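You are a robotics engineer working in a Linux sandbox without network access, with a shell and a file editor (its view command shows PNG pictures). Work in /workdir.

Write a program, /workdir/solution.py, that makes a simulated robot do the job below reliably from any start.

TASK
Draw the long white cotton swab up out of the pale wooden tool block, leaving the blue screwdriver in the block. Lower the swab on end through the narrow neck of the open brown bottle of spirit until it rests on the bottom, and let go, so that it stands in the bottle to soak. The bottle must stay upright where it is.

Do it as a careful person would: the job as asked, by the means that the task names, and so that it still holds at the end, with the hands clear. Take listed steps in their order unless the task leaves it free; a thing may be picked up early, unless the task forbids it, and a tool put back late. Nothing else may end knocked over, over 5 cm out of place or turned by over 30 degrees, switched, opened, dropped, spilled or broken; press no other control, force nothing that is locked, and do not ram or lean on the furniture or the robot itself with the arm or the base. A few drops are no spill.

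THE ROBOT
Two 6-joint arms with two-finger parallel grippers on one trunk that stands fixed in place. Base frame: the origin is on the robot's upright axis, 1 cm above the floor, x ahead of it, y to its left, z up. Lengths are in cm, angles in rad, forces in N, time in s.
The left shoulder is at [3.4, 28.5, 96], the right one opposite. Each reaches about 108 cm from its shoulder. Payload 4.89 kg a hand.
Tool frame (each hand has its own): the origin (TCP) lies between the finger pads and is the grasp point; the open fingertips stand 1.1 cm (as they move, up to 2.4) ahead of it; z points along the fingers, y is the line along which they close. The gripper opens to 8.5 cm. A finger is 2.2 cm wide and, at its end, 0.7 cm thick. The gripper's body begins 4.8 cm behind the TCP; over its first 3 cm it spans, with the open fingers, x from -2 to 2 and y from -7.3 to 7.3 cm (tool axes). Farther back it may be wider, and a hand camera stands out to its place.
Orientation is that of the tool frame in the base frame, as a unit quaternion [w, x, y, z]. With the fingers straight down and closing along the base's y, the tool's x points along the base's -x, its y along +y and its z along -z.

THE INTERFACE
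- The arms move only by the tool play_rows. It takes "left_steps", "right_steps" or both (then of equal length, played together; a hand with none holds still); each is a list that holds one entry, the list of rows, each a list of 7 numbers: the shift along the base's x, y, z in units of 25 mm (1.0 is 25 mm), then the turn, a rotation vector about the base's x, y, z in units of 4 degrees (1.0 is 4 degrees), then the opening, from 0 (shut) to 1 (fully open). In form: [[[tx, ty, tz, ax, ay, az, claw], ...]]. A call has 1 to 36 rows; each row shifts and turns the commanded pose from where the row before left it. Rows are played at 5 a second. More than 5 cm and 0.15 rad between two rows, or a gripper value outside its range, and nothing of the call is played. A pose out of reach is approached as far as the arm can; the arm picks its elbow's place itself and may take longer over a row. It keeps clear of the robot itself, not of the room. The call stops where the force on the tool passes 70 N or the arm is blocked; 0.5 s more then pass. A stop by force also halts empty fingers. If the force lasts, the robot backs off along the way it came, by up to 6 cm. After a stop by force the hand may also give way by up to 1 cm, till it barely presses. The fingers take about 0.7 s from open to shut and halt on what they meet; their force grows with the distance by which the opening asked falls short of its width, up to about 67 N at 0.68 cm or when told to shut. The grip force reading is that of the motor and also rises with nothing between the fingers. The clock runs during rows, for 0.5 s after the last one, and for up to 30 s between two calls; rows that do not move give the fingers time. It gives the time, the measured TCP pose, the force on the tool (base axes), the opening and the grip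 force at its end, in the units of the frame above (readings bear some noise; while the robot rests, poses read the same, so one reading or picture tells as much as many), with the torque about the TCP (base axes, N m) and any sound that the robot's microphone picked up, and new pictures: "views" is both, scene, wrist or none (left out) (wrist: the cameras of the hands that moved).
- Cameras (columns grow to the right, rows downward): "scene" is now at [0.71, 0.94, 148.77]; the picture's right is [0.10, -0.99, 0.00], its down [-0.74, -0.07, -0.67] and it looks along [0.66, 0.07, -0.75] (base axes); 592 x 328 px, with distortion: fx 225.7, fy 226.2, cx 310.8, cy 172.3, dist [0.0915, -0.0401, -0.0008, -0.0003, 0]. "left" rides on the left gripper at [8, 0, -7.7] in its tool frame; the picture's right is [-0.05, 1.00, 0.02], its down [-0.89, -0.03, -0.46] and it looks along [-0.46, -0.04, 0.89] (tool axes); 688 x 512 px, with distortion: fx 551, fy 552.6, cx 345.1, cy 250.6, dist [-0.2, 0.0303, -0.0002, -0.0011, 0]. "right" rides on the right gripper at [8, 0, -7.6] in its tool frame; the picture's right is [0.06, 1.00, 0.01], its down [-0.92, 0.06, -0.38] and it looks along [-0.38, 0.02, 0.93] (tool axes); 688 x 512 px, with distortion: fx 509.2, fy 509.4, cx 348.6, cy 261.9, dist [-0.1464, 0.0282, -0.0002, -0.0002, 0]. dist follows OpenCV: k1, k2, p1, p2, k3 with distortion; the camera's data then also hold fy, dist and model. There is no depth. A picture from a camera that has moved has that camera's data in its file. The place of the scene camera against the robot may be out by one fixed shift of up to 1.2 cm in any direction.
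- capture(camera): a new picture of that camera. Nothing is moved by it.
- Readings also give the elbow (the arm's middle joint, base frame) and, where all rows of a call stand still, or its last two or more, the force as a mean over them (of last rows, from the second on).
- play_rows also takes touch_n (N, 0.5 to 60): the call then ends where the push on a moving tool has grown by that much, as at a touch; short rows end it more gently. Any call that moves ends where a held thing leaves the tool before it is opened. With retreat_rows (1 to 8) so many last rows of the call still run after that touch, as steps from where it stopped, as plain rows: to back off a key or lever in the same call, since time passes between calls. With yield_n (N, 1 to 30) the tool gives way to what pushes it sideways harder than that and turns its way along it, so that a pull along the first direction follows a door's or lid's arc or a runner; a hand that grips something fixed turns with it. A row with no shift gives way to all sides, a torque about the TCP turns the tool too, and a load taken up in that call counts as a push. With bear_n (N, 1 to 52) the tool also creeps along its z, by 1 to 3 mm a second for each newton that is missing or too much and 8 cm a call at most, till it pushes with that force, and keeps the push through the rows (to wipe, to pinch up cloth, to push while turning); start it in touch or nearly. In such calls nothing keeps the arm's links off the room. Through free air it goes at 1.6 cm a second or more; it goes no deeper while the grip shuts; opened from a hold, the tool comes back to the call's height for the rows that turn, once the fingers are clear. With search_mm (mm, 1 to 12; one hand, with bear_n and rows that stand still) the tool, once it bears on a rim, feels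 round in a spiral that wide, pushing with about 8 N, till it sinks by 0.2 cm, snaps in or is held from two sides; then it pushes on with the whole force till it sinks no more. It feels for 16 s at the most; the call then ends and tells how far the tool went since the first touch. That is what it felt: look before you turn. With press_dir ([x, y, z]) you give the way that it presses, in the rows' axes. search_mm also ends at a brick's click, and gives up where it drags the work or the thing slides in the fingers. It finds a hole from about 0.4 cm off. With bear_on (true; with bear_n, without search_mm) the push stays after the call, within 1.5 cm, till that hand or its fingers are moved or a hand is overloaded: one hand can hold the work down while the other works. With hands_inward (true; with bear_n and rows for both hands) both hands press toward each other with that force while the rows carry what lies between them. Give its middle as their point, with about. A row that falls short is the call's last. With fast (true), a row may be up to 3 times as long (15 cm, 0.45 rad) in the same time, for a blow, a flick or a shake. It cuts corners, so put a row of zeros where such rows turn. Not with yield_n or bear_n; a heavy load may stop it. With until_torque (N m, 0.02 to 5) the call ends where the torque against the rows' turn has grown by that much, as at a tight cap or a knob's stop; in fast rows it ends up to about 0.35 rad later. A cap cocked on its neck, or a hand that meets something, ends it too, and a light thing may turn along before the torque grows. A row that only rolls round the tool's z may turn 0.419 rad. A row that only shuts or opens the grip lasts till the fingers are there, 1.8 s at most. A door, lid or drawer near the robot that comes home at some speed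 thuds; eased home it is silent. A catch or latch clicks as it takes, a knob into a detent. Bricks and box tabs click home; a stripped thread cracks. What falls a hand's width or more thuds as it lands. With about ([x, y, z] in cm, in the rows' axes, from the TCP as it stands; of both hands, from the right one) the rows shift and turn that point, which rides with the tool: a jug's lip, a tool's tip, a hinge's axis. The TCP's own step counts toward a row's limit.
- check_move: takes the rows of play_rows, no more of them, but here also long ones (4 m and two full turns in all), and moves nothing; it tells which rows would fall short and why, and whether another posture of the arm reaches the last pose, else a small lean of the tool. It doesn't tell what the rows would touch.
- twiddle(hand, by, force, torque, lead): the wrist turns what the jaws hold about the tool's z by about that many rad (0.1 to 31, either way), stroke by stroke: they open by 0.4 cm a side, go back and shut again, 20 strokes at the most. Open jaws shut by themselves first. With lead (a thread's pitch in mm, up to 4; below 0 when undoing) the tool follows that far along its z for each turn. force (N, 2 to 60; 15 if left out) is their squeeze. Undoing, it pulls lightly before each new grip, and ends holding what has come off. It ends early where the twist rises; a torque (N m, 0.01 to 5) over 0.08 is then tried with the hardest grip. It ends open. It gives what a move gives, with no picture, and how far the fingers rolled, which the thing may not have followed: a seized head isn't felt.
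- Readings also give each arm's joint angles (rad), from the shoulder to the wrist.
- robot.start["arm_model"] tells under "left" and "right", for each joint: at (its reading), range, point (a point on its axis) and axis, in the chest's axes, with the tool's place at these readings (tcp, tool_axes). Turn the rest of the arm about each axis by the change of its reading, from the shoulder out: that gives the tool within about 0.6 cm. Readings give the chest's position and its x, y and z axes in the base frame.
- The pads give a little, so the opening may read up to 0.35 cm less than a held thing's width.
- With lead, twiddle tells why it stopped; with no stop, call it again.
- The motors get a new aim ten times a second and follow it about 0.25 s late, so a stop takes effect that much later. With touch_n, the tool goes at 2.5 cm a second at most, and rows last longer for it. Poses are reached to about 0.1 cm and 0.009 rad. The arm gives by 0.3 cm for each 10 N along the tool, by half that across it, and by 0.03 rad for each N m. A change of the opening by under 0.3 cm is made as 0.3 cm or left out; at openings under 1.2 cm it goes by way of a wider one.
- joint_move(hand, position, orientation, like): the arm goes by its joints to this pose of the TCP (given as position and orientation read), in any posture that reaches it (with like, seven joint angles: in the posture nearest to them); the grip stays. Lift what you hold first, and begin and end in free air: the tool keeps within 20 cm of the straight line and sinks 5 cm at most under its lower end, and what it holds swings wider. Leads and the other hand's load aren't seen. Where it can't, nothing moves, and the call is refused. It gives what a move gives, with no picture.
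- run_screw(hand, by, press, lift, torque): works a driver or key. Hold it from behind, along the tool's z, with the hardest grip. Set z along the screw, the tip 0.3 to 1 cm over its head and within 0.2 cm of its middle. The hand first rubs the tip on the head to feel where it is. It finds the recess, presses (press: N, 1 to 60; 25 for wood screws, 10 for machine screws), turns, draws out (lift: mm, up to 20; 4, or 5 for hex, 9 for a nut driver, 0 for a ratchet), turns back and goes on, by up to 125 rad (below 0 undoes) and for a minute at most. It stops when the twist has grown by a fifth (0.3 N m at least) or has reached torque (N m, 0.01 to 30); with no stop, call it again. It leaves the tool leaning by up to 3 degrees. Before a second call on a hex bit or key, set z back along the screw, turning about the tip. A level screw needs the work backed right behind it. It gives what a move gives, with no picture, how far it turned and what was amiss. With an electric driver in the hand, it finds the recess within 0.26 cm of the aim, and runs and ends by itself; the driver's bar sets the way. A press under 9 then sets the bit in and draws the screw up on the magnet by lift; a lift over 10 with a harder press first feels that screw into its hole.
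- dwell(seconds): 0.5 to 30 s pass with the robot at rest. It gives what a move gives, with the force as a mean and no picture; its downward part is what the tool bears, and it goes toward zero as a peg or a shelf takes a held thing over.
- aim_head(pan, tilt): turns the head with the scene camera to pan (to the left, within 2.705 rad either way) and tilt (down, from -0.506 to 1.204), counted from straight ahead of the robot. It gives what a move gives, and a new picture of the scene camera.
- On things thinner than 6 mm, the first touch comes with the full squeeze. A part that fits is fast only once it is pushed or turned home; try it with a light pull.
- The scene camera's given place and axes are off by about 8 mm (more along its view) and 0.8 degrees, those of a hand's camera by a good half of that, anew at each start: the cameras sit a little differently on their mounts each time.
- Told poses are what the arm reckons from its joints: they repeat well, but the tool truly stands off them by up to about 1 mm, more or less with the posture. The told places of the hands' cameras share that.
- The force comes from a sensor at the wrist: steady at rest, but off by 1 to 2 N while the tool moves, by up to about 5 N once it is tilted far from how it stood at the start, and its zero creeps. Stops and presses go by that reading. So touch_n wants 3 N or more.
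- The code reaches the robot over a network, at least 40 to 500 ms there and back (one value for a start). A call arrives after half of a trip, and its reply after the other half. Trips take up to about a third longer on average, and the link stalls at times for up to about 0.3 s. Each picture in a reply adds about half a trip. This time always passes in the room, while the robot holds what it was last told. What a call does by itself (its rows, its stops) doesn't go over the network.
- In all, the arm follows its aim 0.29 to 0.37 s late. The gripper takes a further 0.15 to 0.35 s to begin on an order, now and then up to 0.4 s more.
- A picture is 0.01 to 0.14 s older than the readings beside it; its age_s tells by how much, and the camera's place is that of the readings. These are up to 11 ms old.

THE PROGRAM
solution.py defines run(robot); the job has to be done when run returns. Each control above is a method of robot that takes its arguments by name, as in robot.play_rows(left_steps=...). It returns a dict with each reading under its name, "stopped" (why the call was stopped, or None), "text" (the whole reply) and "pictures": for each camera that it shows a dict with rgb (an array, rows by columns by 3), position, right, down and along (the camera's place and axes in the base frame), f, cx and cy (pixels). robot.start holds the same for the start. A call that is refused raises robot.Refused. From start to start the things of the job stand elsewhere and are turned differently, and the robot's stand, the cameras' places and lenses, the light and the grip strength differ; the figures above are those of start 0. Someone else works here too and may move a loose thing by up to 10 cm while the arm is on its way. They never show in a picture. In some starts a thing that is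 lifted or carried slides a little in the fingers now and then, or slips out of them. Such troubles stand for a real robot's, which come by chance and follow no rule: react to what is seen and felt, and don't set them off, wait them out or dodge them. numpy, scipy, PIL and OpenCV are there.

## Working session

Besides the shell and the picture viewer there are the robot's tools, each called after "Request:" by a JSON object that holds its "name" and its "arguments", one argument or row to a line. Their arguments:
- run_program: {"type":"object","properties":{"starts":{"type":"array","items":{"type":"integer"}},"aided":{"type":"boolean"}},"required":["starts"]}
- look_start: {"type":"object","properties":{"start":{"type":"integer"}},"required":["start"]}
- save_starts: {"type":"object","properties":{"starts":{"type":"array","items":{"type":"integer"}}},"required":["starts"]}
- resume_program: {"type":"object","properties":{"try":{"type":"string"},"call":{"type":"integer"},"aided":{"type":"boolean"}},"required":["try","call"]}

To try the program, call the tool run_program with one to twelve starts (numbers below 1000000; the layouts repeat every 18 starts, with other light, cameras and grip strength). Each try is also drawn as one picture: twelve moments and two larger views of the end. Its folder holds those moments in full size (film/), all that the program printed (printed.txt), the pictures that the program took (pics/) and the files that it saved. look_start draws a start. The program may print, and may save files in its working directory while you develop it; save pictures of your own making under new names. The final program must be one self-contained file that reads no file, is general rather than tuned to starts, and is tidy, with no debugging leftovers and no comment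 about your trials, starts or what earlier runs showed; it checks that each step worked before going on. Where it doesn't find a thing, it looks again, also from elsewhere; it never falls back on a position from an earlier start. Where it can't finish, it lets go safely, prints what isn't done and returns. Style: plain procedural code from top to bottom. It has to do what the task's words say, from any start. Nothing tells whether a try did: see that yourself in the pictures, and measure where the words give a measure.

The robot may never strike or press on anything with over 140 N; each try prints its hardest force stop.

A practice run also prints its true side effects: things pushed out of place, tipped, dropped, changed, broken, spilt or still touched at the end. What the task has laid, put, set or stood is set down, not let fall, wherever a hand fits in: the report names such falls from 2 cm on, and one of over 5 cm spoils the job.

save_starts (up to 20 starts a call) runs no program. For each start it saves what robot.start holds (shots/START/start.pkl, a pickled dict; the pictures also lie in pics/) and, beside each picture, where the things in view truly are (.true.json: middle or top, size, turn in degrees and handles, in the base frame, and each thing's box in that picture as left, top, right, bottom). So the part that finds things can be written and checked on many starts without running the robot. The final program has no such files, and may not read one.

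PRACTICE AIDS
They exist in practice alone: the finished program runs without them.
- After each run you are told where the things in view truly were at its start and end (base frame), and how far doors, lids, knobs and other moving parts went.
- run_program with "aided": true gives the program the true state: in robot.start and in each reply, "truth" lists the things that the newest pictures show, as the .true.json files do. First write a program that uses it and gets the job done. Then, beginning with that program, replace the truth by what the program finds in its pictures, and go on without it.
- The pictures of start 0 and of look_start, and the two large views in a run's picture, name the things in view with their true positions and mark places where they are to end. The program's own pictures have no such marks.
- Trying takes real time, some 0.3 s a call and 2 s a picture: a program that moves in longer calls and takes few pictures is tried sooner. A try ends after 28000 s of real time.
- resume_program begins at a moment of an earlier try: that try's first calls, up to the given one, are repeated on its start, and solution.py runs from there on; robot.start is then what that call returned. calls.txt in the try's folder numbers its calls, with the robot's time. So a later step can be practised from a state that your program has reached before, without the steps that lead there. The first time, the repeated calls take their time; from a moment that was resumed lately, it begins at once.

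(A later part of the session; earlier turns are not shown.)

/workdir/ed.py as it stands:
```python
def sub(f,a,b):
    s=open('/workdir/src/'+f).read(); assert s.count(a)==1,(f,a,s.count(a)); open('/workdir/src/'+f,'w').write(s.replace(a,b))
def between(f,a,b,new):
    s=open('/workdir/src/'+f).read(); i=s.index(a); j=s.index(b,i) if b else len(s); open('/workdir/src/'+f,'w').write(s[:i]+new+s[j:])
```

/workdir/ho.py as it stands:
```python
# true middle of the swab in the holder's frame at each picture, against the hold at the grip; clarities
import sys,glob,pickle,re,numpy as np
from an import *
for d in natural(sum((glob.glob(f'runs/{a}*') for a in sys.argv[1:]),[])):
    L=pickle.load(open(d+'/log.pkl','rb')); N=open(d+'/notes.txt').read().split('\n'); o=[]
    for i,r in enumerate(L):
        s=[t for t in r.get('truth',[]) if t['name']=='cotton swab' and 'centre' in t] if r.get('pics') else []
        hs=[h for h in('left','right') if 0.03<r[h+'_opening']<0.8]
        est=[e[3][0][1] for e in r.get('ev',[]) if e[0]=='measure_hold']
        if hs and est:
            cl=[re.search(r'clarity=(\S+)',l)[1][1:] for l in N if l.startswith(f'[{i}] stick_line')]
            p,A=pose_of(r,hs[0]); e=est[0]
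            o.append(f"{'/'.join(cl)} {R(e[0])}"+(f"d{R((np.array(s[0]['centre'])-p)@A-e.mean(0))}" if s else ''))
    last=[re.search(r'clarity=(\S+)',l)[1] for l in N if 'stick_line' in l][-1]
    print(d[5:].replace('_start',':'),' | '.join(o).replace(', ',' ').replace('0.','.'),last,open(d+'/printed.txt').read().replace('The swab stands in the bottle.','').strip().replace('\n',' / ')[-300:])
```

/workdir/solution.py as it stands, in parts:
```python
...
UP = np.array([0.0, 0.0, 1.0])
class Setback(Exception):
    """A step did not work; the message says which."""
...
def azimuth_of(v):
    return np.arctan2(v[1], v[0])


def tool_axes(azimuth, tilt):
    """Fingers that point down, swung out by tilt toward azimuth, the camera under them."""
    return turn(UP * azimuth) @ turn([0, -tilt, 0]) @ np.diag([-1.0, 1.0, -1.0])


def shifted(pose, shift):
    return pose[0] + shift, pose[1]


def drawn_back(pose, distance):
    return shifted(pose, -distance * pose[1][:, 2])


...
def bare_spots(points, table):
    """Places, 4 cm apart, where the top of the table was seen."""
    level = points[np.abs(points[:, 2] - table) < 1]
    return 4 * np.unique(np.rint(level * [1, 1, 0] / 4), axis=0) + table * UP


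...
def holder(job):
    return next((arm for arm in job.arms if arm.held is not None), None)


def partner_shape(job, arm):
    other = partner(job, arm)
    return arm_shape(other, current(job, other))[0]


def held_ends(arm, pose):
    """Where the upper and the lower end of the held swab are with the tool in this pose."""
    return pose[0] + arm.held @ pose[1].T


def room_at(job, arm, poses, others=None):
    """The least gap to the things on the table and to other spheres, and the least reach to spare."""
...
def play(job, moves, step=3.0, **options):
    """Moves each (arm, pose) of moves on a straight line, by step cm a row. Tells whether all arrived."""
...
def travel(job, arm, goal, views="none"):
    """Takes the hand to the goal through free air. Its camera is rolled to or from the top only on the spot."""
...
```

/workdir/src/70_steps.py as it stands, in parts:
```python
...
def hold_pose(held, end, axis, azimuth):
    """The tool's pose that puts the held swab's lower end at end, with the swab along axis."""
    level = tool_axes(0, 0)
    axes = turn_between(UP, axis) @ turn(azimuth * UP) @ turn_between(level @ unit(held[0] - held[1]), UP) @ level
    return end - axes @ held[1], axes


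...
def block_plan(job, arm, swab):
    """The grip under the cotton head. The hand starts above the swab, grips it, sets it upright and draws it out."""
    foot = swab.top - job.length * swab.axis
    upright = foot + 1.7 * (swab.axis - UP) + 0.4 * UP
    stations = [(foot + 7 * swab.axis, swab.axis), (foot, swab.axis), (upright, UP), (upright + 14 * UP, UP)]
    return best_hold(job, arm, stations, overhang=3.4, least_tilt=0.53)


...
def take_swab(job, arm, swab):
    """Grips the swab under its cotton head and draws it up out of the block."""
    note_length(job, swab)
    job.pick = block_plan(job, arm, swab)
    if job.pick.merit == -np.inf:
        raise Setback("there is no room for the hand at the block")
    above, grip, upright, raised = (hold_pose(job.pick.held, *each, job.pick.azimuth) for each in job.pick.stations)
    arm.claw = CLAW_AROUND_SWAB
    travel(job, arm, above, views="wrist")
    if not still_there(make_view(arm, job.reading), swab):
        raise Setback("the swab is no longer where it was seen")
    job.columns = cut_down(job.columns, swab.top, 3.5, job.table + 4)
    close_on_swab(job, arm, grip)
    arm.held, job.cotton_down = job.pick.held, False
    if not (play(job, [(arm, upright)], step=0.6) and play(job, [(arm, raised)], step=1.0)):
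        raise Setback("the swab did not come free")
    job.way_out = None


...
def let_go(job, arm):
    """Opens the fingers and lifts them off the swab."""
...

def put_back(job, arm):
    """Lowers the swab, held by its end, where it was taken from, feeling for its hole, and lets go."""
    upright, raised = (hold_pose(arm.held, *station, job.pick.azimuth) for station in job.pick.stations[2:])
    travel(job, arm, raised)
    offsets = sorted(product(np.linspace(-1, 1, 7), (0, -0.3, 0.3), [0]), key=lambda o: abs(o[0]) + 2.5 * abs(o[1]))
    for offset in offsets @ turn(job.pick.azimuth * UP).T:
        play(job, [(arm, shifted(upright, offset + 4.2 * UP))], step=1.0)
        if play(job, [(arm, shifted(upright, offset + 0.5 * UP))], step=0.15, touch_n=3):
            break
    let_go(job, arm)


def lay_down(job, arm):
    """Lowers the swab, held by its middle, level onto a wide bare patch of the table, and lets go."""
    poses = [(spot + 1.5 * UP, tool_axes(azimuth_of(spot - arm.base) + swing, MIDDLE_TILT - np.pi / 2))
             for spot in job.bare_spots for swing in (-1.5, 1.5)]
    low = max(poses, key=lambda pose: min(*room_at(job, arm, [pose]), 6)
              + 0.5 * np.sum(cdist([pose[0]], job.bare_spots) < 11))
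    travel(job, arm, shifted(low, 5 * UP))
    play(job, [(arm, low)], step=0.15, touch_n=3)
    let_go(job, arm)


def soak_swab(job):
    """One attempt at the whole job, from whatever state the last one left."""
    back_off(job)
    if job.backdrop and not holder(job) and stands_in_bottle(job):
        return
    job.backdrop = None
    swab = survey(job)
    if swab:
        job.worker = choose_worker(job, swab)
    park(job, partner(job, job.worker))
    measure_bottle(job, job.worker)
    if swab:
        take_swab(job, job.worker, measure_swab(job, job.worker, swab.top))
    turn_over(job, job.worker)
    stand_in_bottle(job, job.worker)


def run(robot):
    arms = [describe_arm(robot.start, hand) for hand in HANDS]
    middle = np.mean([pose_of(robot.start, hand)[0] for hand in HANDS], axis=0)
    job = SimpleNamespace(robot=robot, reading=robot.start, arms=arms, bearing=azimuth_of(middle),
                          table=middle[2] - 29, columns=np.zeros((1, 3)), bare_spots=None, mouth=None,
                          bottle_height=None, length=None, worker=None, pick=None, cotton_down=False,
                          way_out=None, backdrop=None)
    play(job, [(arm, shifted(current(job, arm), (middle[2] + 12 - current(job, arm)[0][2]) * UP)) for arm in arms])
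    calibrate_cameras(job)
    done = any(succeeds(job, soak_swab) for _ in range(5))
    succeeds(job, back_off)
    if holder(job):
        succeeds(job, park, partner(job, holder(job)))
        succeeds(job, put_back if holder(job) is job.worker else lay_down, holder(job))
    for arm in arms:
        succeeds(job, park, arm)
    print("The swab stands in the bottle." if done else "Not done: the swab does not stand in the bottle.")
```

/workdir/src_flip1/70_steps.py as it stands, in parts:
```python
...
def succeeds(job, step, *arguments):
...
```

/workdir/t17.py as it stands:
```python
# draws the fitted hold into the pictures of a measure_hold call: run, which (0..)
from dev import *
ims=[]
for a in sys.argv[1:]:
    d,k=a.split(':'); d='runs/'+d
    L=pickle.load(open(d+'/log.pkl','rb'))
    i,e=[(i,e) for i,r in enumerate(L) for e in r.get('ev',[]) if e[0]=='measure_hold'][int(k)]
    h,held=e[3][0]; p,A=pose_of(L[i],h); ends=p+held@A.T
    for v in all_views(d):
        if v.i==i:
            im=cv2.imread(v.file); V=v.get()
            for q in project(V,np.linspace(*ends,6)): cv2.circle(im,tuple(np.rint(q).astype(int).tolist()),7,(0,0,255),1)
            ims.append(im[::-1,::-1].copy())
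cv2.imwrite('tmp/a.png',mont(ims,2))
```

Request:
{"name": "run_program", "arguments": {
  "starts": [154,155,156,157,158,159,160,161,162,163,164,170],
  "aided": true
}}

```text
start 154: the program ran to its end; ended at 165 s after 55 calls; force stops 0; side effects: none; picture: runs/025_start154/film.png
truly, at the start (base frame, cm): cotton swab middle [85.8, 14.2, 77.4], turned 123.0 degrees; spirit bottle top [91.9, -12.3, 70.4], turned -105.0 degrees; book middle [67.6, 16.6, 80.0], turned -171.0 degrees; yellow polishing cloth middle [62.5, 46.3, 70.1], its own corners [[49.9, 45.4, 70.1], [62.9, 34.0, 70.1], [74.4, 47.0, 70.1], [61.5, 58.4, 70.1]], 100% lying open; spirit bottle middle [91.9, -12.3, 75.8], turned -105.0 degrees; toothbrush middle [82.4, 29.2, 70.8], turned 78.0 degrees; felt polishing block middle [79.4, 45.0, 71.2], turned -79.0 degrees; magnifying glass middle [87.8, 55.0, 120.1], turned -30.0 degrees; spirit bottle cap middle [98.2, -18.5, 70.7], turned -1.0 degrees; small screwdriver middle [92.8, 19.7, 76.0], turned -37.0 degrees
truly, at the end (base frame, cm): cotton swab middle [91.5, -12.5, 77.3], turned 137.0 degrees; spirit bottle top [91.9, -12.3, 70.4], turned -105.0 degrees; book middle [67.6, 16.6, 80.0], turned -171.0 degrees
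truly, parts that move: chrome diamond lighter snuffer lid turns from 0 (shut) to 95 (open) degrees: -0 at the start, -0 to -0 on the way, -0 at the end; black enamel lighter snuffer lid turns from 0 (shut) to 95 (open) degrees: -0 at the start, -0 to -0 on the way, -0 at the end
The swab stands in the bottle.

start 155: the program ran to its end; ended at 184 s after 58 calls; force stops 0; side effects: none; picture: runs/025_start155/film.png
truly, at the start (base frame, cm): spirit bottle top [72.7, -12.0, 70.4], turned -57.0 degrees; spirit bottle middle [72.7, -12.0, 76.0], turned -57.0 degrees; yellow polishing cloth middle [64.7, 43.8, 70.1], its own corners [[51.9, 44.4, 70.2], [63.7, 31.4, 70.1], [76.8, 43.1, 70.2], [65.1, 56.1, 70.2]], 100% lying open; spirit bottle cap middle [94.3, -26.5, 70.8], turned -76.0 degrees; felt polishing block middle [81.7, 41.2, 71.3], turned -50.0 degrees; pen pot middle [67.4, 5.3, 74.7], turned 136.0 degrees; book middle [91.8, -9.9, 79.8], turned -54.0 degrees; toothbrush middle [85.5, 23.7, 70.8], turned 10.0 degrees; small screwdriver middle [90.5, 16.2, 76.2], turned -30.0 degrees; polish tin lid middle [87.4, 45.5, 71.8], turned -48.0 degrees; filling cradle middle [90.9, 36.7, 71.3], turned -48.0 degrees; wooden tool block middle [87.1, 13.3, 71.9], turned -50.0 degrees; magnifying glass middle [91.3, 49.6, 120.9], turned -36.0 degrees; metal polish tin middle [87.4, 45.5, 71.0], turned -48.0 degrees; lighter fuel can middle [78.3, 62.7, 75.7], turned -72.0 degrees; glass soaking dish middle [97.5, 30.7, 72.2], turned -48.0 degrees
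truly, at the end (base frame, cm): cotton swab middle [72.6, -11.7, 77.5], turned -7.0 degrees; spirit bottle top [72.7, -12.0, 70.4], turned -57.0 degrees; magnifying glass middle [91.3, 49.6, 120.9], turned -36.0 degrees
truly, parts that move: black enamel lighter snuffer lid turns from 0 (shut) to 95 (open) degrees: -0 at the start, -0 to -0 on the way, -0 at the end
The swab stands in the bottle.

start 156: the program ran to its end; ended at 210 s after 60 calls; force stops 0; side effects: none; picture: runs/025_start156/film.png
truly, at the start (base frame, cm): cotton swab middle [87.3, 1.5, 85.8], turned 147.0 degrees; yellow polishing cloth middle [65.3, 41.6, 77.6], its own corners [[51.4, 43.0, 77.7], [63.5, 28.1, 77.7], [78.5, 40.1, 77.7], [66.5, 55.0, 77.7]], 100% lying open; felt polishing block middle [83.6, 37.3, 78.9], turned -10.0 degrees; toothbrush middle [86.3, 16.7, 78.4], turned 20.0 degrees; small screwdriver middle [92.0, 10.2, 84.3], turned -13.0 degrees; polish tin lid middle [89.1, 43.9, 79.4], turned -49.0 degrees; metal polish tin middle [89.1, 43.9, 78.5], turned -49.0 degrees; book middle [74.4, -10.1, 87.5], turned 112.0 degrees; filling cradle middle [95.5, 34.4, 79.0], turned -63.0 degrees; wooden tool block middle [89.3, 6.1, 79.6], turned -33.0 degrees; black enamel lighter snuffer lid middle [99.6, 45.9, 85.2], turned to -0.0 degrees (shut 0.0, open 95.0); glass soaking dish middle [100.4, 25.4, 79.6], turned -51.0 degrees; lighter fuel can middle [85.7, 59.4, 83.7], turned -87.0 degrees; black enamel lighter middle [100.0, 45.6, 82.3], turned -68.0 degrees; brass barley lighter snuffer lid middle [94.8, 56.2, 85.2], turned to -0.0 degrees (shut 0.0, open 95.0); ribbed steel lighter middle [97.9, 50.9, 82.3], turned -61.0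 degrees
truly, at the end (base frame, cm): cotton swab middle [93.2, -14.4, 85.7], turned 29.0 degrees; spirit bottle top [93.4, -14.1, 78.0], turned -38.0 degrees
truly, parts that move: black enamel lighter snuffer lid turns from 0 (shut) to 95 (open) degrees: -0 at the start, -0 to -0 on the way, -0 at the end; brass barley lighter snuffer lid turns from 0 (shut) to 95 (open) degrees: -0 at the start, -0 to -0 on the way, -0 at the end; chrome diamond lighter snuffer lid turns from 0 (shut) to 95 (open) degrees: -0 at the start, -0 to -0 on the way, -0 at the end; chrome diamond lighter roller turns from 0 (shut) to 360 (open) degrees: 0 at the start, 0 to 0 on the way, 0 at the end
The swab stands in the bottle.

start 157: the program ran to its end; ended at 175 s after 58 calls; force stops 0; side effects: none; picture: runs/025_start157/film.png
truly, at the start (base frame, cm): cotton swab middle [90.0, 7.9, 80.3], turned 121.0 degrees; spirit bottle top [84.9, -5.8, 73.0], turned -145.0 degrees; book middle [74.5, 16.1, 83.3], turned 105.0 degrees; yellow polishing cloth middle [70.4, 43.7, 72.6], its own corners [[57.3, 44.1, 72.7], [69.5, 30.8, 72.7], [82.9, 43.1, 72.7], [70.7, 56.3, 72.7]], 100% lying open; spirit bottle middle [84.9, -5.8, 78.7], turned -145.0 degrees; felt polishing block middle [87.5, 40.9, 73.9], turned -75.0 degrees; small screwdriver middle [97.5, 13.3, 78.9], turned -39.0 degrees; toothbrush middle [95.2, 19.7, 73.3], turned 28.0 degrees; filling cradle middle [94.1, 33.3, 73.9], turned -3.0 degrees; wooden tool block middle [93.5, 10.9, 74.5], turned -59.0 degrees
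truly, at the end (base frame, cm): cotton swab middle [85.4, -5.9, 80.2], turned 111.0 degrees; spirit bottle top [84.9, -5.8, 73.0], turned -145.0 degrees; book middle [74.5, 16.1, 83.3], turned 105.0 degrees
The swab stands in the bottle.

start 158: the program ran to its end; ended at 208 s after 64 calls; force stops 0; side effects: none; picture: runs/025_start158/film.png
truly, at the start (base frame, cm): spirit bottle top [85.3, -29.1, 82.4], turned 114.0 degrees; book middle [71.3, -1.4, 92.9], turned 32.0 degrees; yellow polishing cloth middle [65.9, 47.2, 82.0], its own corners [[51.3, 48.1, 82.1], [64.5, 32.9, 82.0], [79.8, 46.1, 82.1], [66.6, 61.3, 82.0]], 100% lying open; toothbrush middle [87.0, 18.8, 82.8], turned 13.0 degrees; spirit bottle middle [85.3, -29.1, 88.7], turned 114.0 degrees; felt polishing block middle [85.2, 44.5, 83.3], turned -39.0 degrees; filling cradle middle [91.2, 35.9, 83.4], turned -50.0 degrees; small screwdriver middle [95.6, 13.6, 89.0], turned -32.0 degrees; wooden tool block middle [91.5, 10.5, 84.1], turned -52.0 degrees
truly, at the end (base frame, cm): cotton swab middle [85.0, -28.8, 90.4], turned 139.0 degrees; spirit bottle top [85.3, -29.1, 82.4], turned 114.0 degrees
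The swab stands in the bottle.

start 159: the program ran to its end; ended at 185 s after 58 calls; force stops 0; side effects: none; picture: runs/025_start159/film.png
truly, at the start (base frame, cm): cotton swab middle [85.8, 2.4, 78.4], turned 119.0 degrees; spirit bottle top [75.8, -17.5, 71.2], turned 94.0 degrees; pen pot middle [80.1, 21.4, 75.6], turned 33.0 degrees; yellow polishing cloth middle [66.8, 37.9, 70.9], its own corners [[54.0, 39.2, 70.9], [65.2, 25.4, 70.9], [79.1, 36.6, 70.9], [67.9, 50.4, 70.9]], 100% lying open; toothbrush middle [85.0, 14.6, 71.6], turned 35.0 degrees; spirit bottle middle [75.8, -17.5, 76.8], turned 94.0 degrees; wooden tool block middle [89.4, 5.3, 72.7], turned -61.0 degrees; small screwdriver middle [93.4, 7.5, 77.0], turned -41.0 degrees; filling cradle middle [92.9, 29.3, 72.1], turned -51.0 degrees; polish tin lid middle [88.7, 40.3, 72.4], turned -54.0 degrees
truly, at the end (base frame, cm): cotton swab middle [75.8, -17.1, 78.3], turned 105.0 degrees; spirit bottle top [75.8, -17.5, 71.2], turned 94.0 degrees; magnifying glass middle [94.1, 42.5, 122.3], turned -39.0 degrees
The swab stands in the bottle.

start 160: the program ran to its end; ended at 189 s after 58 calls; force stops 0; side effects: none; picture: runs/025_start160/film.png
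truly, at the start (base frame, cm): cotton swab middle [90.7, 21.9, 86.5], turned 135.0 degrees; spirit bottle top [92.5, -8.0, 78.6], turned -149.0 degrees; yellow polishing cloth middle [62.7, 56.5, 78.3], its own corners [[48.7, 54.8, 78.3], [63.9, 42.8, 78.3], [76.0, 58.0, 78.3], [60.8, 69.9, 78.3]], 100% lying open; toothbrush middle [86.9, 36.6, 79.1], turned 51.0 degrees; felt polishing block middle [82.5, 56.7, 79.5], turned -33.0 degrees
truly, at the end (base frame, cm): cotton swab middle [92.7, -8.3, 86.3], turned 2.0 degrees; spirit bottle top [92.5, -8.0, 78.6], turned -149.0 degrees
The swab stands in the bottle.

start 161: the program ran to its end; ended at 180 s after 57 calls; force stops 0; side effects: none; picture: runs/025_start161/film.png
truly, at the start (base frame, cm): cotton swab middle [92.6, 23.8, 77.9], turned 126.0 degrees; spirit bottle top [98.4, 12.1, 70.8], turned 13.0 degrees; book middle [68.3, 25.4, 80.8], turned -83.0 degrees; yellow polishing cloth middle [67.2, 54.3, 70.5], its own corners [[54.6, 52.7, 70.5], [68.4, 41.9, 70.5], [79.3, 55.7, 70.5], [65.5, 66.5, 70.5]], 100% lying open
truly, at the end (base frame, cm): cotton swab middle [98.1, 11.8, 77.8], turned -11.0 degrees; spirit bottle top [98.4, 12.1, 70.8], turned 13.0 degrees; book middle [68.3, 25.4, 80.8], turned -83.0 degrees; magnifying glass middle [92.3, 64.5, 121.1], turned -26.0 degrees
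truly, parts that move: chrome diamond lighter snuffer lid turns from 0 (shut) to 95 (open) degrees: -0 at the start, -0 to -0 on the way, -0 at the end; chrome diamond lighter roller turns from 0 (shut) to 360 (open) degrees: 0 at the start, 0 to 0 on the way, 0 at the end
The swab stands in the bottle.

start 162: the program ran to its end; ended at 185 s after 58 calls; force stops 0; side effects: none; picture: runs/025_start162/film.png
truly, at the start (base frame, cm): cotton swab middle [90.5, 4.6, 85.4], turned 126.0 degrees; spirit bottle top [84.0, -14.0, 77.5], turned -106.0 degrees; yellow polishing cloth middle [66.9, 43.0, 77.2], its own corners [[52.9, 43.4, 77.2], [66.1, 29.3, 77.2], [80.3, 42.5, 77.2], [67.1, 56.6, 77.2]], 100% lying open; spirit bottle middle [84.0, -14.0, 83.6], turned -106.0 degrees; toothbrush middle [86.5, 13.9, 78.0], turned 60.0 degrees; felt polishing block middle [85.7, 40.3, 78.3], turned -48.0 degrees
truly, at the end (base frame, cm): cotton swab middle [84.4, -13.7, 85.2], turned 100.0 degrees; spirit bottle top [84.0, -14.0, 77.5], turned -106.0 degrees
The swab stands in the bottle.

start 163: the program ran to its end; ended at 179 s after 58 calls; force stops 0; side effects: none; picture: runs/025_start163/film.png
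truly, at the start (base frame, cm): spirit bottle top [77.8, -15.5, 73.3], turned -53.0 degrees; spirit bottle middle [77.8, -15.5, 78.9], turned -53.0 degrees; yellow polishing cloth middle [72.6, 40.9, 73.0], its own corners [[59.6, 42.0, 73.0], [71.0, 28.3, 73.0], [84.9, 39.7, 73.0], [73.4, 53.5, 73.0]], 100% lying open; toothbrush middle [90.3, 15.9, 73.7], turned 37.0 degrees; felt polishing block middle [90.1, 38.4, 74.2], turned -56.0 degrees; filling cradle middle [95.6, 27.8, 74.2], turned -23.0 degrees; small screwdriver middle [98.5, 9.2, 79.2], turned -43.0 degrees; wooden tool block middle [94.4, 7.2, 74.8], turned -63.0 degrees; fuel can spout middle [89.8, 56.7, 84.0], turned to -0.0 degrees (shut 0.0, open 90.0); polish tin lid middle [97.5, 41.0, 74.6], turned -47.0 degrees
truly, at the end (base frame, cm): cotton swab middle [77.9, -15.1, 80.4], turned 114.0 degrees; spirit bottle top [77.8, -15.5, 73.3], turned -53.0 degrees
truly, parts that move: fuel can spout turns from 0 (shut) to 90 (open) degrees: -0 at the start, -0 to -0 on the way, -0 at the end; black enamel lighter snuffer lid turns from 0 (shut) to 95 (open) degrees: -0 at the start, -0 to -0 on the way, -0 at the end
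The swab stands in the bottle.

start 164: the program ran to its end; ended at 171 s after 58 calls; force stops 0; side effects: none; picture: runs/025_start164/film.png
truly, at the start (base frame, cm): cotton swab middle [88.5, -0.5, 79.3], turned 131.0 degrees; spirit bottle top [74.8, -4.8, 72.1], turned -31.0 degrees; book middle [84.7, -21.6, 81.3], turned -171.0 degrees; yellow polishing cloth middle [69.0, 36.1, 71.8], its own corners [[56.2, 37.4, 71.8], [67.3, 23.6, 71.8], [81.2, 34.6, 71.8], [70.2, 48.5, 71.8]], 100% lying open; spirit bottle middle [74.8, -4.8, 77.7], turned -31.0 degrees; toothbrush middle [83.7, 12.8, 72.4], turned 2.0 degrees; felt polishing block middle [85.7, 32.2, 72.9], turned -71.0 degrees; small screwdriver middle [94.8, 6.1, 77.9], turned -29.0 degrees; spirit bottle cap middle [93.9, -38.2, 72.4], turned -52.0 degrees
truly, at the end (base frame, cm): cotton swab middle [74.5, -5.1, 79.2], turned -13.0 degrees; spirit bottle top [74.8, -4.8, 72.1], turned -31.0 degrees; magnifying glass middle [96.2, 40.3, 123.1], turned -40.0 degrees
truly, parts that move: black enamel lighter snuffer lid turns from 0 (shut) to 95 (open) degrees: -0 at the start, -0 to -0 on the way, -0 at the end
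The swab stands in the bottle.

start 170: the program ran to its end; ended at 198 s after 64 calls; force stops 0; side effects: none; picture: runs/025_start170/film.png
truly, at the start (base frame, cm): cotton swab middle [70.5, -54.5, 88.0], turned 111.0 degrees; spirit bottle top [65.8, -94.0, 80.0], turned 132.0 degrees; book middle [53.4, -60.3, 89.9], turned -4.0 degrees; yellow polishing cloth middle [76.5, -7.8, 79.7], its own corners [[65.6, 1.6, 79.7], [67.0, -18.1, 79.7], [86.8, -16.7, 79.7], [85.3, 2.9, 79.7]], 100% lying open
truly, at the end (base frame, cm): cotton swab middle [65.9, -94.4, 87.9], turned -20.0 degrees; spirit bottle top [65.8, -94.0, 80.0], turned 132.0 degrees; book middle [53.4, -60.3, 89.9], turned -4.0 degrees
truly, parts that move: chrome diamond lighter snuffer lid turns from 0 (shut) to 95 (open) degrees: -0 at the start, -0 to -0 on the way, -0 at the end; chrome diamond lighter roller turns from 0 (shut) to 360 (open) degrees: 0 at the start, 0 to 0 on the way, 0 at the end
The swab stands in the bottle.
```

```bash
cd /workdir && python3 ho.py 025; python3 ho2.py 025
```

```text
025:154 .57/.71 [-2.6 .0 -1.5]d[.0 -.0 -.0] | .79/.83 [-6.9 -.0 -4.3]d[.1 .0 -.1] | .83/.84 [-.6 -.0 .7]d[-.1 -.1 -.0] | .87/.84 [-.5 .0 .7]d[-.1 -.1 -.1] 0.81 
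025:155 .77/.79 [-2.2 -.0 -1.4]d[.1 .0 -.2] | .65/.92 [-6.7 .0 -4.9]d[.1 .0 -.1] | .96/.69 [-.6 .0 .8]d[.1 .0 -.2] | .95/.80 [-.6 .0 .8]d[.1 -.0 -.2] 0.69 
025:156 .66/.90 [-2.4 .0 -1.2]d[-.1 .0 .1] | .00/.55 [-8.3 .1 -3.7]d[.0 .0 -.0] | .75/.74 [-.4 -.0 .7]d[-.1 .0 -.0] | .96/.82 [-.3 .0 .6]d[-.2 .1 .0] 0.98 
025:157 .69/.86 [-2.8 -.0 -.9]d[.3 -.0 .1] | .99/.53 [-6.9 -.1 -4.3]d[.0 -.0 -.0] | .87/.90 [-.5 -.0 .7]d[-.1 -.0 -.1] | .99/.95 [-.5 .1 .7]d[.0 -.1 -.1] 0.98 
025:158 .53/.84 [-2.2 -.0 -1.5]d[-.1 .1 -.1] | .00/.75 [-7.8 .1 -5.1]d[.1 .0 -.0] | .59/.00 [-.4 .0 .7]d[-.1 .1 -.1] | .88/.99 [-.3 .0 .7]d[-.2 .1 .0] 1.00 
025:159 .72/.79 [-2.0 -.1 -1.6]d[.0 .0 .0] | .99/.93 [-6.4 -.1 -5.1]d[-.0 .1 .2] | .81/.76 [-.3 -.1 .7]d[-.1 -.1 -.1] | .95/.82 [-.3 -.1 .6]d[-.1 -.0 -.1] 0.90 
025:160 .95/.74 [-2.1 -.0 -1.5]d[.1 -.0 .1] | .80/.92 [-7.7 .0 -4.8]d[.0 -.1 -.1] | .78/.51 [-.7 .0 .8]d[.0 -.0 -.1] | .83/.54 [-.8 -.0 .9]d[.2 .0 -.3] | .62/.49 [-1.0 -.0 1.1]d[.4 .0 -.5] 0.97 
025:161 .55/.73 [-2.1 -.0 -1.5]d[-.1 -.1 .0] | .56/.96 [-7.0 .0 -4.5]d[.0 -.0 .0] | .00/.72 [-.6 .0 .8]d[.0 -.1 -.1] | .99/.78 [-.7 .0 .8]d[.0 -.1 -.1] 0.99 
025:162 .77/.68 [-2.9 -.0 -1.1]d[.1 .0 .1] | .96/.59 [-7.6 .1 -4.9]d[.2 .0 .1] | .60/.87 [-.6 -.0 .8]d[-.1 .1 -.2] | .67/.77 [-.5 .0 .7]d[-.1 .0 -.2] 0.69 
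025:163 .73/.86 [-2.4 .0 -1.2]d[.0 .1 .1] | .00/.97 [-6.8 -.0 -4.5]d[-.0 .1 -.0] | .99/.91 [-.5 -.0 .7]d[.1 -.1 .1] | .00/.90 [-.5 -.0 .7]d[.1 -.0 .1] 0.98 
025:164 .65/.80 [-2.4 .1 -1.2]d[.1 -.0 .0] | .74/.71 [-7.0 -.1 -4.4]d[-.1 .0 .1] | .00/.78 [-.7 -.0 .8]d[.1 .0 .0] | .00/.78 [-.7 -.0 .8]d[.1 .0 .0] 0.80 
025:170 .66/.81 [-1.9 .0 -1.4]d[-.0 .0 -.2] | .85/.81 [-7.7 .1 -4.7]d[-.0 .0 -.1] | .88/.95 [-.6 .0 .8]d[.1 .0 .2] | .92/.99 [-.6 .0 .8]d[.2 -.0 .1] 0.98 
025:154 F1.5 F1.9 hov[0.1 -0.1] t1 up2.4 inpad2.4 fingerroom0.3 z86.0/0.1 z84.5/0.7s z84.5/0.3s end t3
025:155 F1.6 F2.4 hov[0.0 0.2] t0 up2.7 inpad2.3 fingerroom0.3 z86.1/-0.1 z84.9/0.6s z84.9/0.8s end t5
025:156 F0.5 F0.5 hov[-0.1 0.0] t1 up2.6 inpad2.3 fingerroom0.6 z95.2/-0.5 z93.7/-0.3s z93.7/-0.8s end t4
025:157 F0.4 F2.6 hov[0.0 0.0] t1 up2.6 inpad2.3 fingerroom0.3 z89.1/0.2 z87.7/0.9s z87.7/0.8s end t3
025:158 F0.9 F0.7 hov[0.0 0.1] t1 up2.7 inpad2.2 fingerroom0.9 z100.2/0.2 z99.0/0.9s z99.0/0.2s end t3
025:159 F1.2 F0.5 hov[-0.1 0.0] t2 up2.6 inpad2.2 fingerroom0.4 z87.3/0.7 z85.8/0.5s z85.8/0.2s end t4
025:160 F0.5 F2.0 hov[0.2 -0.1] t3 up2.9 inpad2.5 fingerroom0.5 hov[0.0 0.2] t0 up2.7 inpad2.4 fingerroom0.5 z95.5/-0.3 z94.2/0.4s z94.2/-0.2s end t4
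025:161 F0.6 F0.8 hov[0.0 0.0] t0 up2.8 inpad2.2 fingerroom0.4 z86.2/-0.3 z85.2/-0.6s z85.2/-0.2s end t4
025:162 F0.5 F1.9 hov[0.0 -0.1] t0 up2.9 inpad2.3 fingerroom0.7 z94.7/1.3 z93.4/2.3s z93.4/1.8s end t4
025:163 F0.9 F1.4 hov[0.2 -0.2] t1 up2.4 inpad2.0 fingerroom0.8 z89.5/0.5 z88.2/0.4s z88.2/0.2s end t4
025:164 F1.0 F0.3 hov[0.1 0.1] t1 up2.5 inpad2.1 fingerroom0.6 z87.9/-0.3 z86.8/0.0s z86.8/0.3s end t3
025:170 F1.4 F0.3 hov[-0.1 -0.1] t1 up2.3 inpad2.0 fingerroom0.9 z97.3/-0.6 z96.4/-0.7s z96.4/-0.5s end t4
```

```bash
cd /workdir && grep -h 'mouth_near\|stick_line\|off_centre\|measure_hold' runs/025_start160/notes.txt | tail -20 | cut -c1-150; grep -h off_centre runs/02[45]*/notes.txt | awk '{print $4}' | sort -n | tail -8 | tr '\n' ' '; python3 t17.py 025_start160:3 025_start160:4
```

```text
[45] mouth_near -> None 
[45] mouth_near -> [92.63, -7.85, 91.23] 
[45] stick_line -> {view=view:left clarity=0.78 end=[92.5, -8.0, 94.74]} 
[45] stick_line -> {view=view:right clarity=0.51 end=[93.22, -8.43, 92.54]} 
[45] measure_hold -> True [[-0.7, 0.02, 0.82], [9.55, -0.0, 12.59]][92.57, -7.95, 91.31]
[45] off_centre -> 0.92 
[47] mouth_near -> None 
[47] mouth_near -> [92.65, -7.84, 91.2] 
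[47] stick_line -> {view=view:left clarity=0.83 end=[92.68, -7.85, 93.5]} 
[47] stick_line -> {view=view:right clarity=0.54 end=None} 
[47] measure_hold -> True [[-0.84, -0.01, 0.95], [9.42, -0.01, 12.71]][92.58, -7.96, 91.3]
[47] off_centre -> 0.27 
[50] mouth_near -> [92.45, -7.92, 91.32] 
[50] mouth_near -> [92.75, -7.68, 91.08] 
[50] stick_line -> {view=view:left clarity=0.62 end=None} 
[50] stick_line -> {view=view:right clarity=0.49 end=[92.94, -8.16, 89.3]} 
[50] measure_hold -> True [[-1.04, -0.0, 1.11], [9.17, -0.06, 12.92]][92.56, -7.97, 91.27]
[50] off_centre -> 0.32 
[56] mouth_near -> [92.7, -7.75, 91.15] 
[56] stick_line -> {view=view:right clarity=0.97 end=[91.98, -7.35, 90.45]} 
0.28 0.31 0.32 0.32 0.36 0.90 0.92 1.04 
```

View /workdir/tmp/a.png

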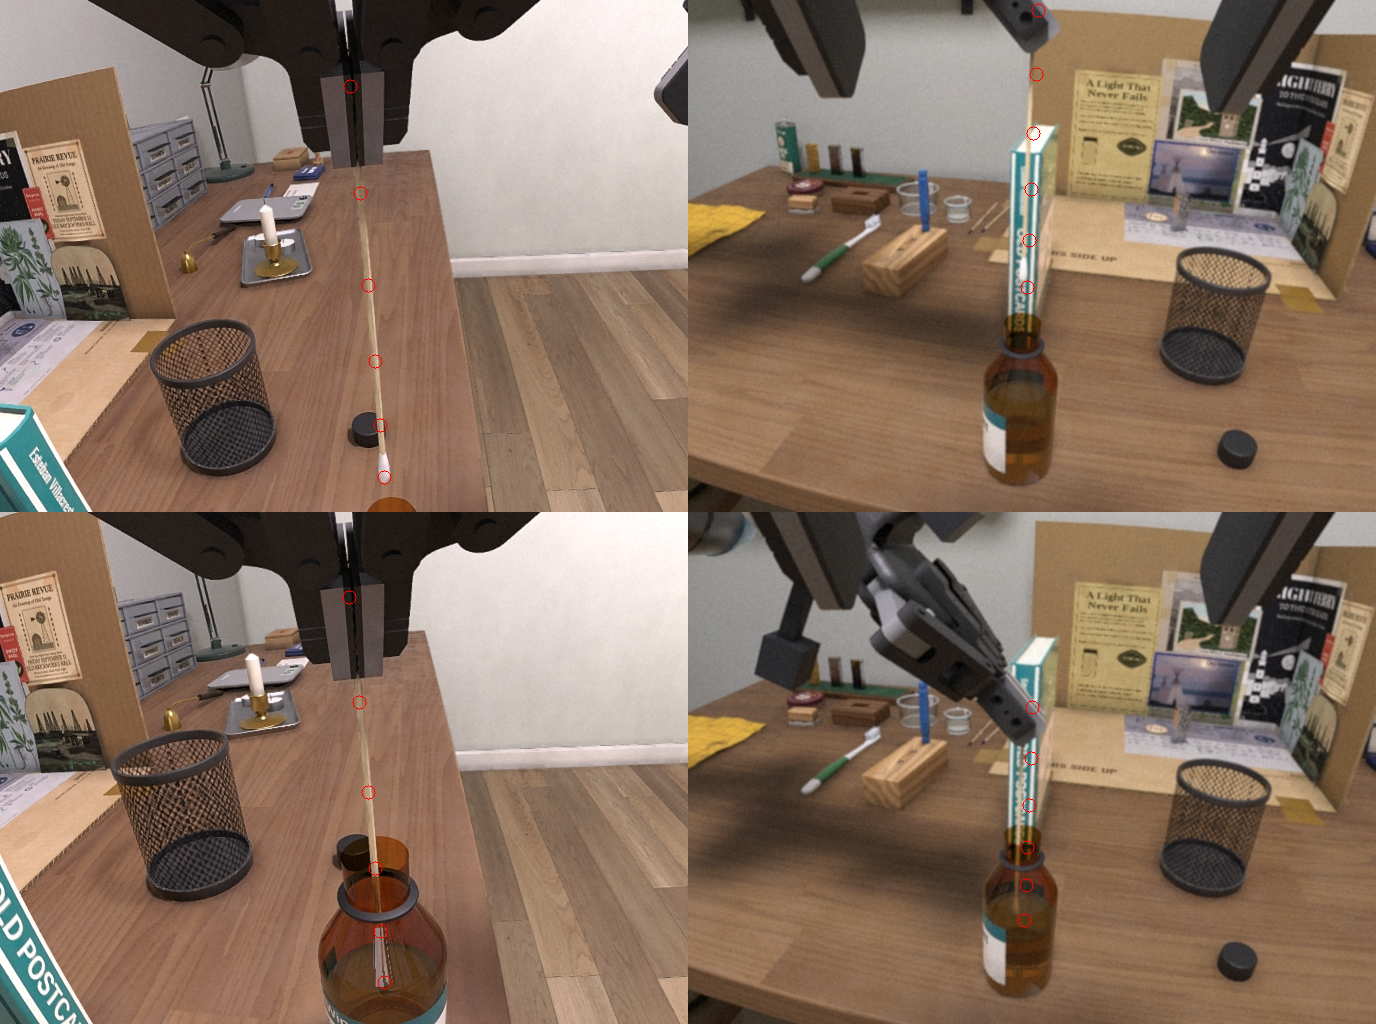

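```bash
cd /workdir && python3 - <<'E'
from ed import *
between('70_steps.py','def put_back','def soak_swab','''def lay_down(job, arm):
    """Lowers the held swab onto a wide bare patch of the table until it lies level, and lets go."""
    poses = [(spot + 1.5 * UP, tool_axes(azimuth_of(spot - arm.base) + swing, -0.6))
             for spot in job.bare_spots for swing in (-1.5, 1.5)]

    def merit(pose):
        bare = np.sum(cdist(held_ends(arm, pose)[:, :2], job.bare_spots[:, :2]) < 9)
        return min(*room_at(job, arm, [pose, shifted(pose, 13 * UP)], partner_shape(job, arm)), 6) + 0.3 * bare

    low = max(poses, key=merit)
    travel(job, arm, shifted(low, 13 * UP))
    play(job, [(arm, low)], step=0.2, touch_n=5)
    let_go(job, arm)


''')
sub('70_steps.py','succeeds(job, put_back if holder(job) is job.worker else lay_down, holder(job))','succeeds(job, lay_down, holder(job))')
sub('70_steps.py','''    job.pick = block_plan(job, arm, swab)
    if job.pick.merit == -np.inf:''','''    plan = block_plan(job, arm, swab)
    if plan.merit == -np.inf:''')
sub('70_steps.py','(hold_pose(job.pick.held, *each, job.pick.azimuth) for each in job.pick.stations)','(hold_pose(plan.held, *station, plan.azimuth) for station in plan.stations)')
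sub('70_steps.py','job.pick.held, False','plan.held, False')
sub('70_steps.py','''worker=None, pick=None, cotton_down=False,
                          way_out=None, backdrop=None)''','''worker=None, cotton_down=False, way_out=None, backdrop=None)''')
E
cat > hook_fault.py <<'E'

_close=close_on_swab; _count=[0]; _stand=stand_in_bottle
def _mode(job):
    y=job.mouth[1]
    return 'A' if y<-80 else 'B' if y>8 else 'C' if y<-30 else 'D'
def close_on_swab(job,arm,grip):
    _count[0]+=1; m=_mode(job)
    second=holder(job) is not None and arm is job.worker
    if (m=='A' and second) or (m=='D' and _count[0] in (1,3,5)) or (m=='C' and holder(job) is not None):
        grip=drawn_back(grip,4) if holder(job) else shifted(grip,6*UP)
    _close(job,arm,grip)
def stand_in_bottle(job,arm):
    if _mode(job)=='B': raise Setback('forced')
    _stand(job,arm)
E
sh build.sh; cat hook_fault.py >> solution.py; grep -n 'job.pick' src/*.py
```

```text
(no output)
```

Request:
{"name": "run_program", "arguments": {
  "starts": [152,143,149,144],
  "aided": true
}}

```text
start 152: the program ran to its end; ended at 472 s after 129 calls; force stops 0; side effects: swab is still touched; picture: runs/026_start152/film.png
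truly, at the start (base frame, cm): spirit bottle top [65.8, -94.0, 80.0], turned 132.0 degrees; book middle [53.4, -60.3, 89.9], turned -4.0 degrees
truly, at the end (base frame, cm): cotton swab middle [31.0, -5.3, 123.0], turned -123.0 degrees; spirit bottle top [65.8, -94.0, 80.0], turned 132.0 degrees; book middle [53.4, -60.3, 89.9], turned -4.0 degrees
truly, parts that move: chrome diamond lighter snuffer lid turns from 0 (shut) to 95 (open) degrees: -0 at the start, -0 to -0 on the way, -0 at the end
Setback: the fingers missed the swab.
Setback: the fingers missed the swab.
Setback: the fingers missed the swab.
Setback: the fingers missed the swab.
Setback: the fingers missed the swab.
Setback: there is no free way for the left hand.
Not done: the swab does not stand in the bottle.

start 143: the program ran to its end; ended at 284 s after 86 calls; force stops 0; side effects: none; picture: runs/026_start143/film.png
truly, at the start (base frame, cm): cotton swab middle [92.6, 23.8, 77.9], turned 126.0 degrees; spirit bottle top [98.4, 12.1, 70.8], turned 13.0 degrees; yellow polishing cloth middle [67.2, 54.3, 70.5], its own corners [[54.6, 52.7, 70.5], [68.4, 41.9, 70.5], [79.3, 55.7, 70.5], [65.5, 66.5, 70.5]], 100% lying open; book middle [68.3, 25.4, 80.8], turned -83.0 degrees; felt polishing block middle [83.7, 54.8, 71.7], turned -44.0 degrees; fuel can spout middle [78.0, 76.9, 81.2], turned to -0.0 degrees (shut 0.0, open 90.0); lighter fuel can middle [77.5, 76.7, 76.0], turned 21.0 degrees; polish tin lid middle [88.0, 61.0, 72.0], turned -49.0 degrees; metal polish tin middle [88.0, 61.0, 71.3], turned -49.0 degrees; filling cradle middle [92.2, 51.2, 71.6], turned -19.0 degrees; brass barley lighter middle [86.5, 74.5, 74.7], turned -44.0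 degrees; ribbed steel lighter middle [90.8, 71.7, 74.7], turned -32.0 degrees; toothbrush middle [90.4, 33.9, 71.2], turned 52.0 degrees; magnifying glass middle [92.3, 64.5, 121.1], turned -26.0 degrees; felt display plinth middle [93.4, 69.7, 71.1], turned -36.0 degrees; pen pot middle [84.8, 77.7, 124.9], turned -38.0 degrees
truly, at the end (base frame, cm): cotton swab middle [67.8, 41.3, 70.7], turned -178.0 degrees; spirit bottle top [98.4, 12.1, 70.8], turned 13.0 degrees; book middle [68.3, 25.4, 80.8], turned -83.0 degrees
truly, parts that move: fuel can spout turns from 0 (shut) to 90 (open) degrees: -0 at the start, -0 to -0 on the way, -0 at the end; brass barley lighter snuffer lid turns from 0 (shut) to 95 (open) degrees: -0 at the start, -0 to -0 on the way, -0 at the end; black enamel lighter snuffer lid turns from 0 (shut) to 95 (open) degrees: -0 at the start, -0 to -0 on the way, -0 at the end; ribbed steel lighter snuffer lid turns from 0 (shut) to 95 (open) degrees: -0 at the start, -0 to -0 on the way, -0 at the end
Setback: forced.
Setback: forced.
Setback: forced.
Setback: forced.
Setback: forced.
Not done: the swab does not stand in the bottle.

start 149: the program ran to its end; ended at 333 s after 108 calls; force stops 0; side effects: none; picture: runs/026_start149/film.png
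truly, at the start (base frame, cm): cotton swab middle [94.8, -1.2, 81.4], turned 120.0 degrees; spirit bottle top [92.5, -35.0, 74.0], turned -100.0 degrees; spirit bottle middle [92.5, -35.0, 79.7], turned -100.0 degrees; yellow polishing cloth middle [75.5, 35.6, 73.7], its own corners [[62.4, 37.0, 73.7], [73.6, 22.8, 73.7], [87.9, 34.0, 73.7], [76.7, 48.2, 73.7]], 100% lying open
truly, at the end (base frame, cm): cotton swab middle [74.5, -12.4, 73.8], turned 25.0 degrees; spirit bottle top [92.5, -35.0, 74.0], turned -100.0 degrees
truly, parts that move: black enamel lighter snuffer lid turns from 0 (shut) to 95 (open) degrees: -0 at the start, -0 to -0 on the way, -0 at the end
Setback: the fingers missed the swab.
Setback: the fingers missed the swab.
Setback: the fingers missed the swab.
Setback: the fingers missed the swab.
Setback: the fingers missed the swab.
Not done: the swab does not stand in the bottle.

start 144: the program ran to its end; ended at 345 s after 120 calls; force stops 0; side effects: none; picture: runs/026_start144/film.png
truly, at the start (base frame, cm): cotton swab middle [90.5, 4.5, 85.4], turned 126.0 degrees; spirit bottle top [84.0, -14.1, 77.5], turned -106.0 degrees; book middle [70.2, 2.6, 88.5], turned -143.0 degrees; yellow polishing cloth middle [66.9, 43.0, 77.2], its own corners [[52.9, 43.4, 77.2], [66.1, 29.3, 77.2], [80.3, 42.5, 77.2], [67.1, 56.6, 77.2]], 100% lying open; toothbrush middle [86.5, 13.9, 78.0], turned 60.0 degrees; spirit bottle middle [84.0, -14.1, 83.6], turned -106.0 degrees; felt polishing block middle [85.8, 40.2, 78.3], turned -48.0 degrees; filling cradle middle [93.6, 33.9, 78.5], turned -84.0 degrees; small screwdriver middle [98.1, 11.0, 83.9], turned -34.0 degrees; wooden tool block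 middle [94.1, 8.1, 79.2], turned -54.0 degrees; polish tin lid middle [89.6, 46.9, 78.9], turned -33.0 degrees
truly, at the end (base frame, cm): cotton swab middle [84.4, -13.7, 85.2], turned 131.0 degrees; spirit bottle top [84.0, -14.1, 77.5], turned -106.0 degrees; book middle [70.2, 2.6, 88.5], turned -143.0 degrees
Setback: the fingers missed the swab.
Setback: the fingers missed the swab.
Setback: the fingers missed the swab.
The swab stands in the bottle.
```

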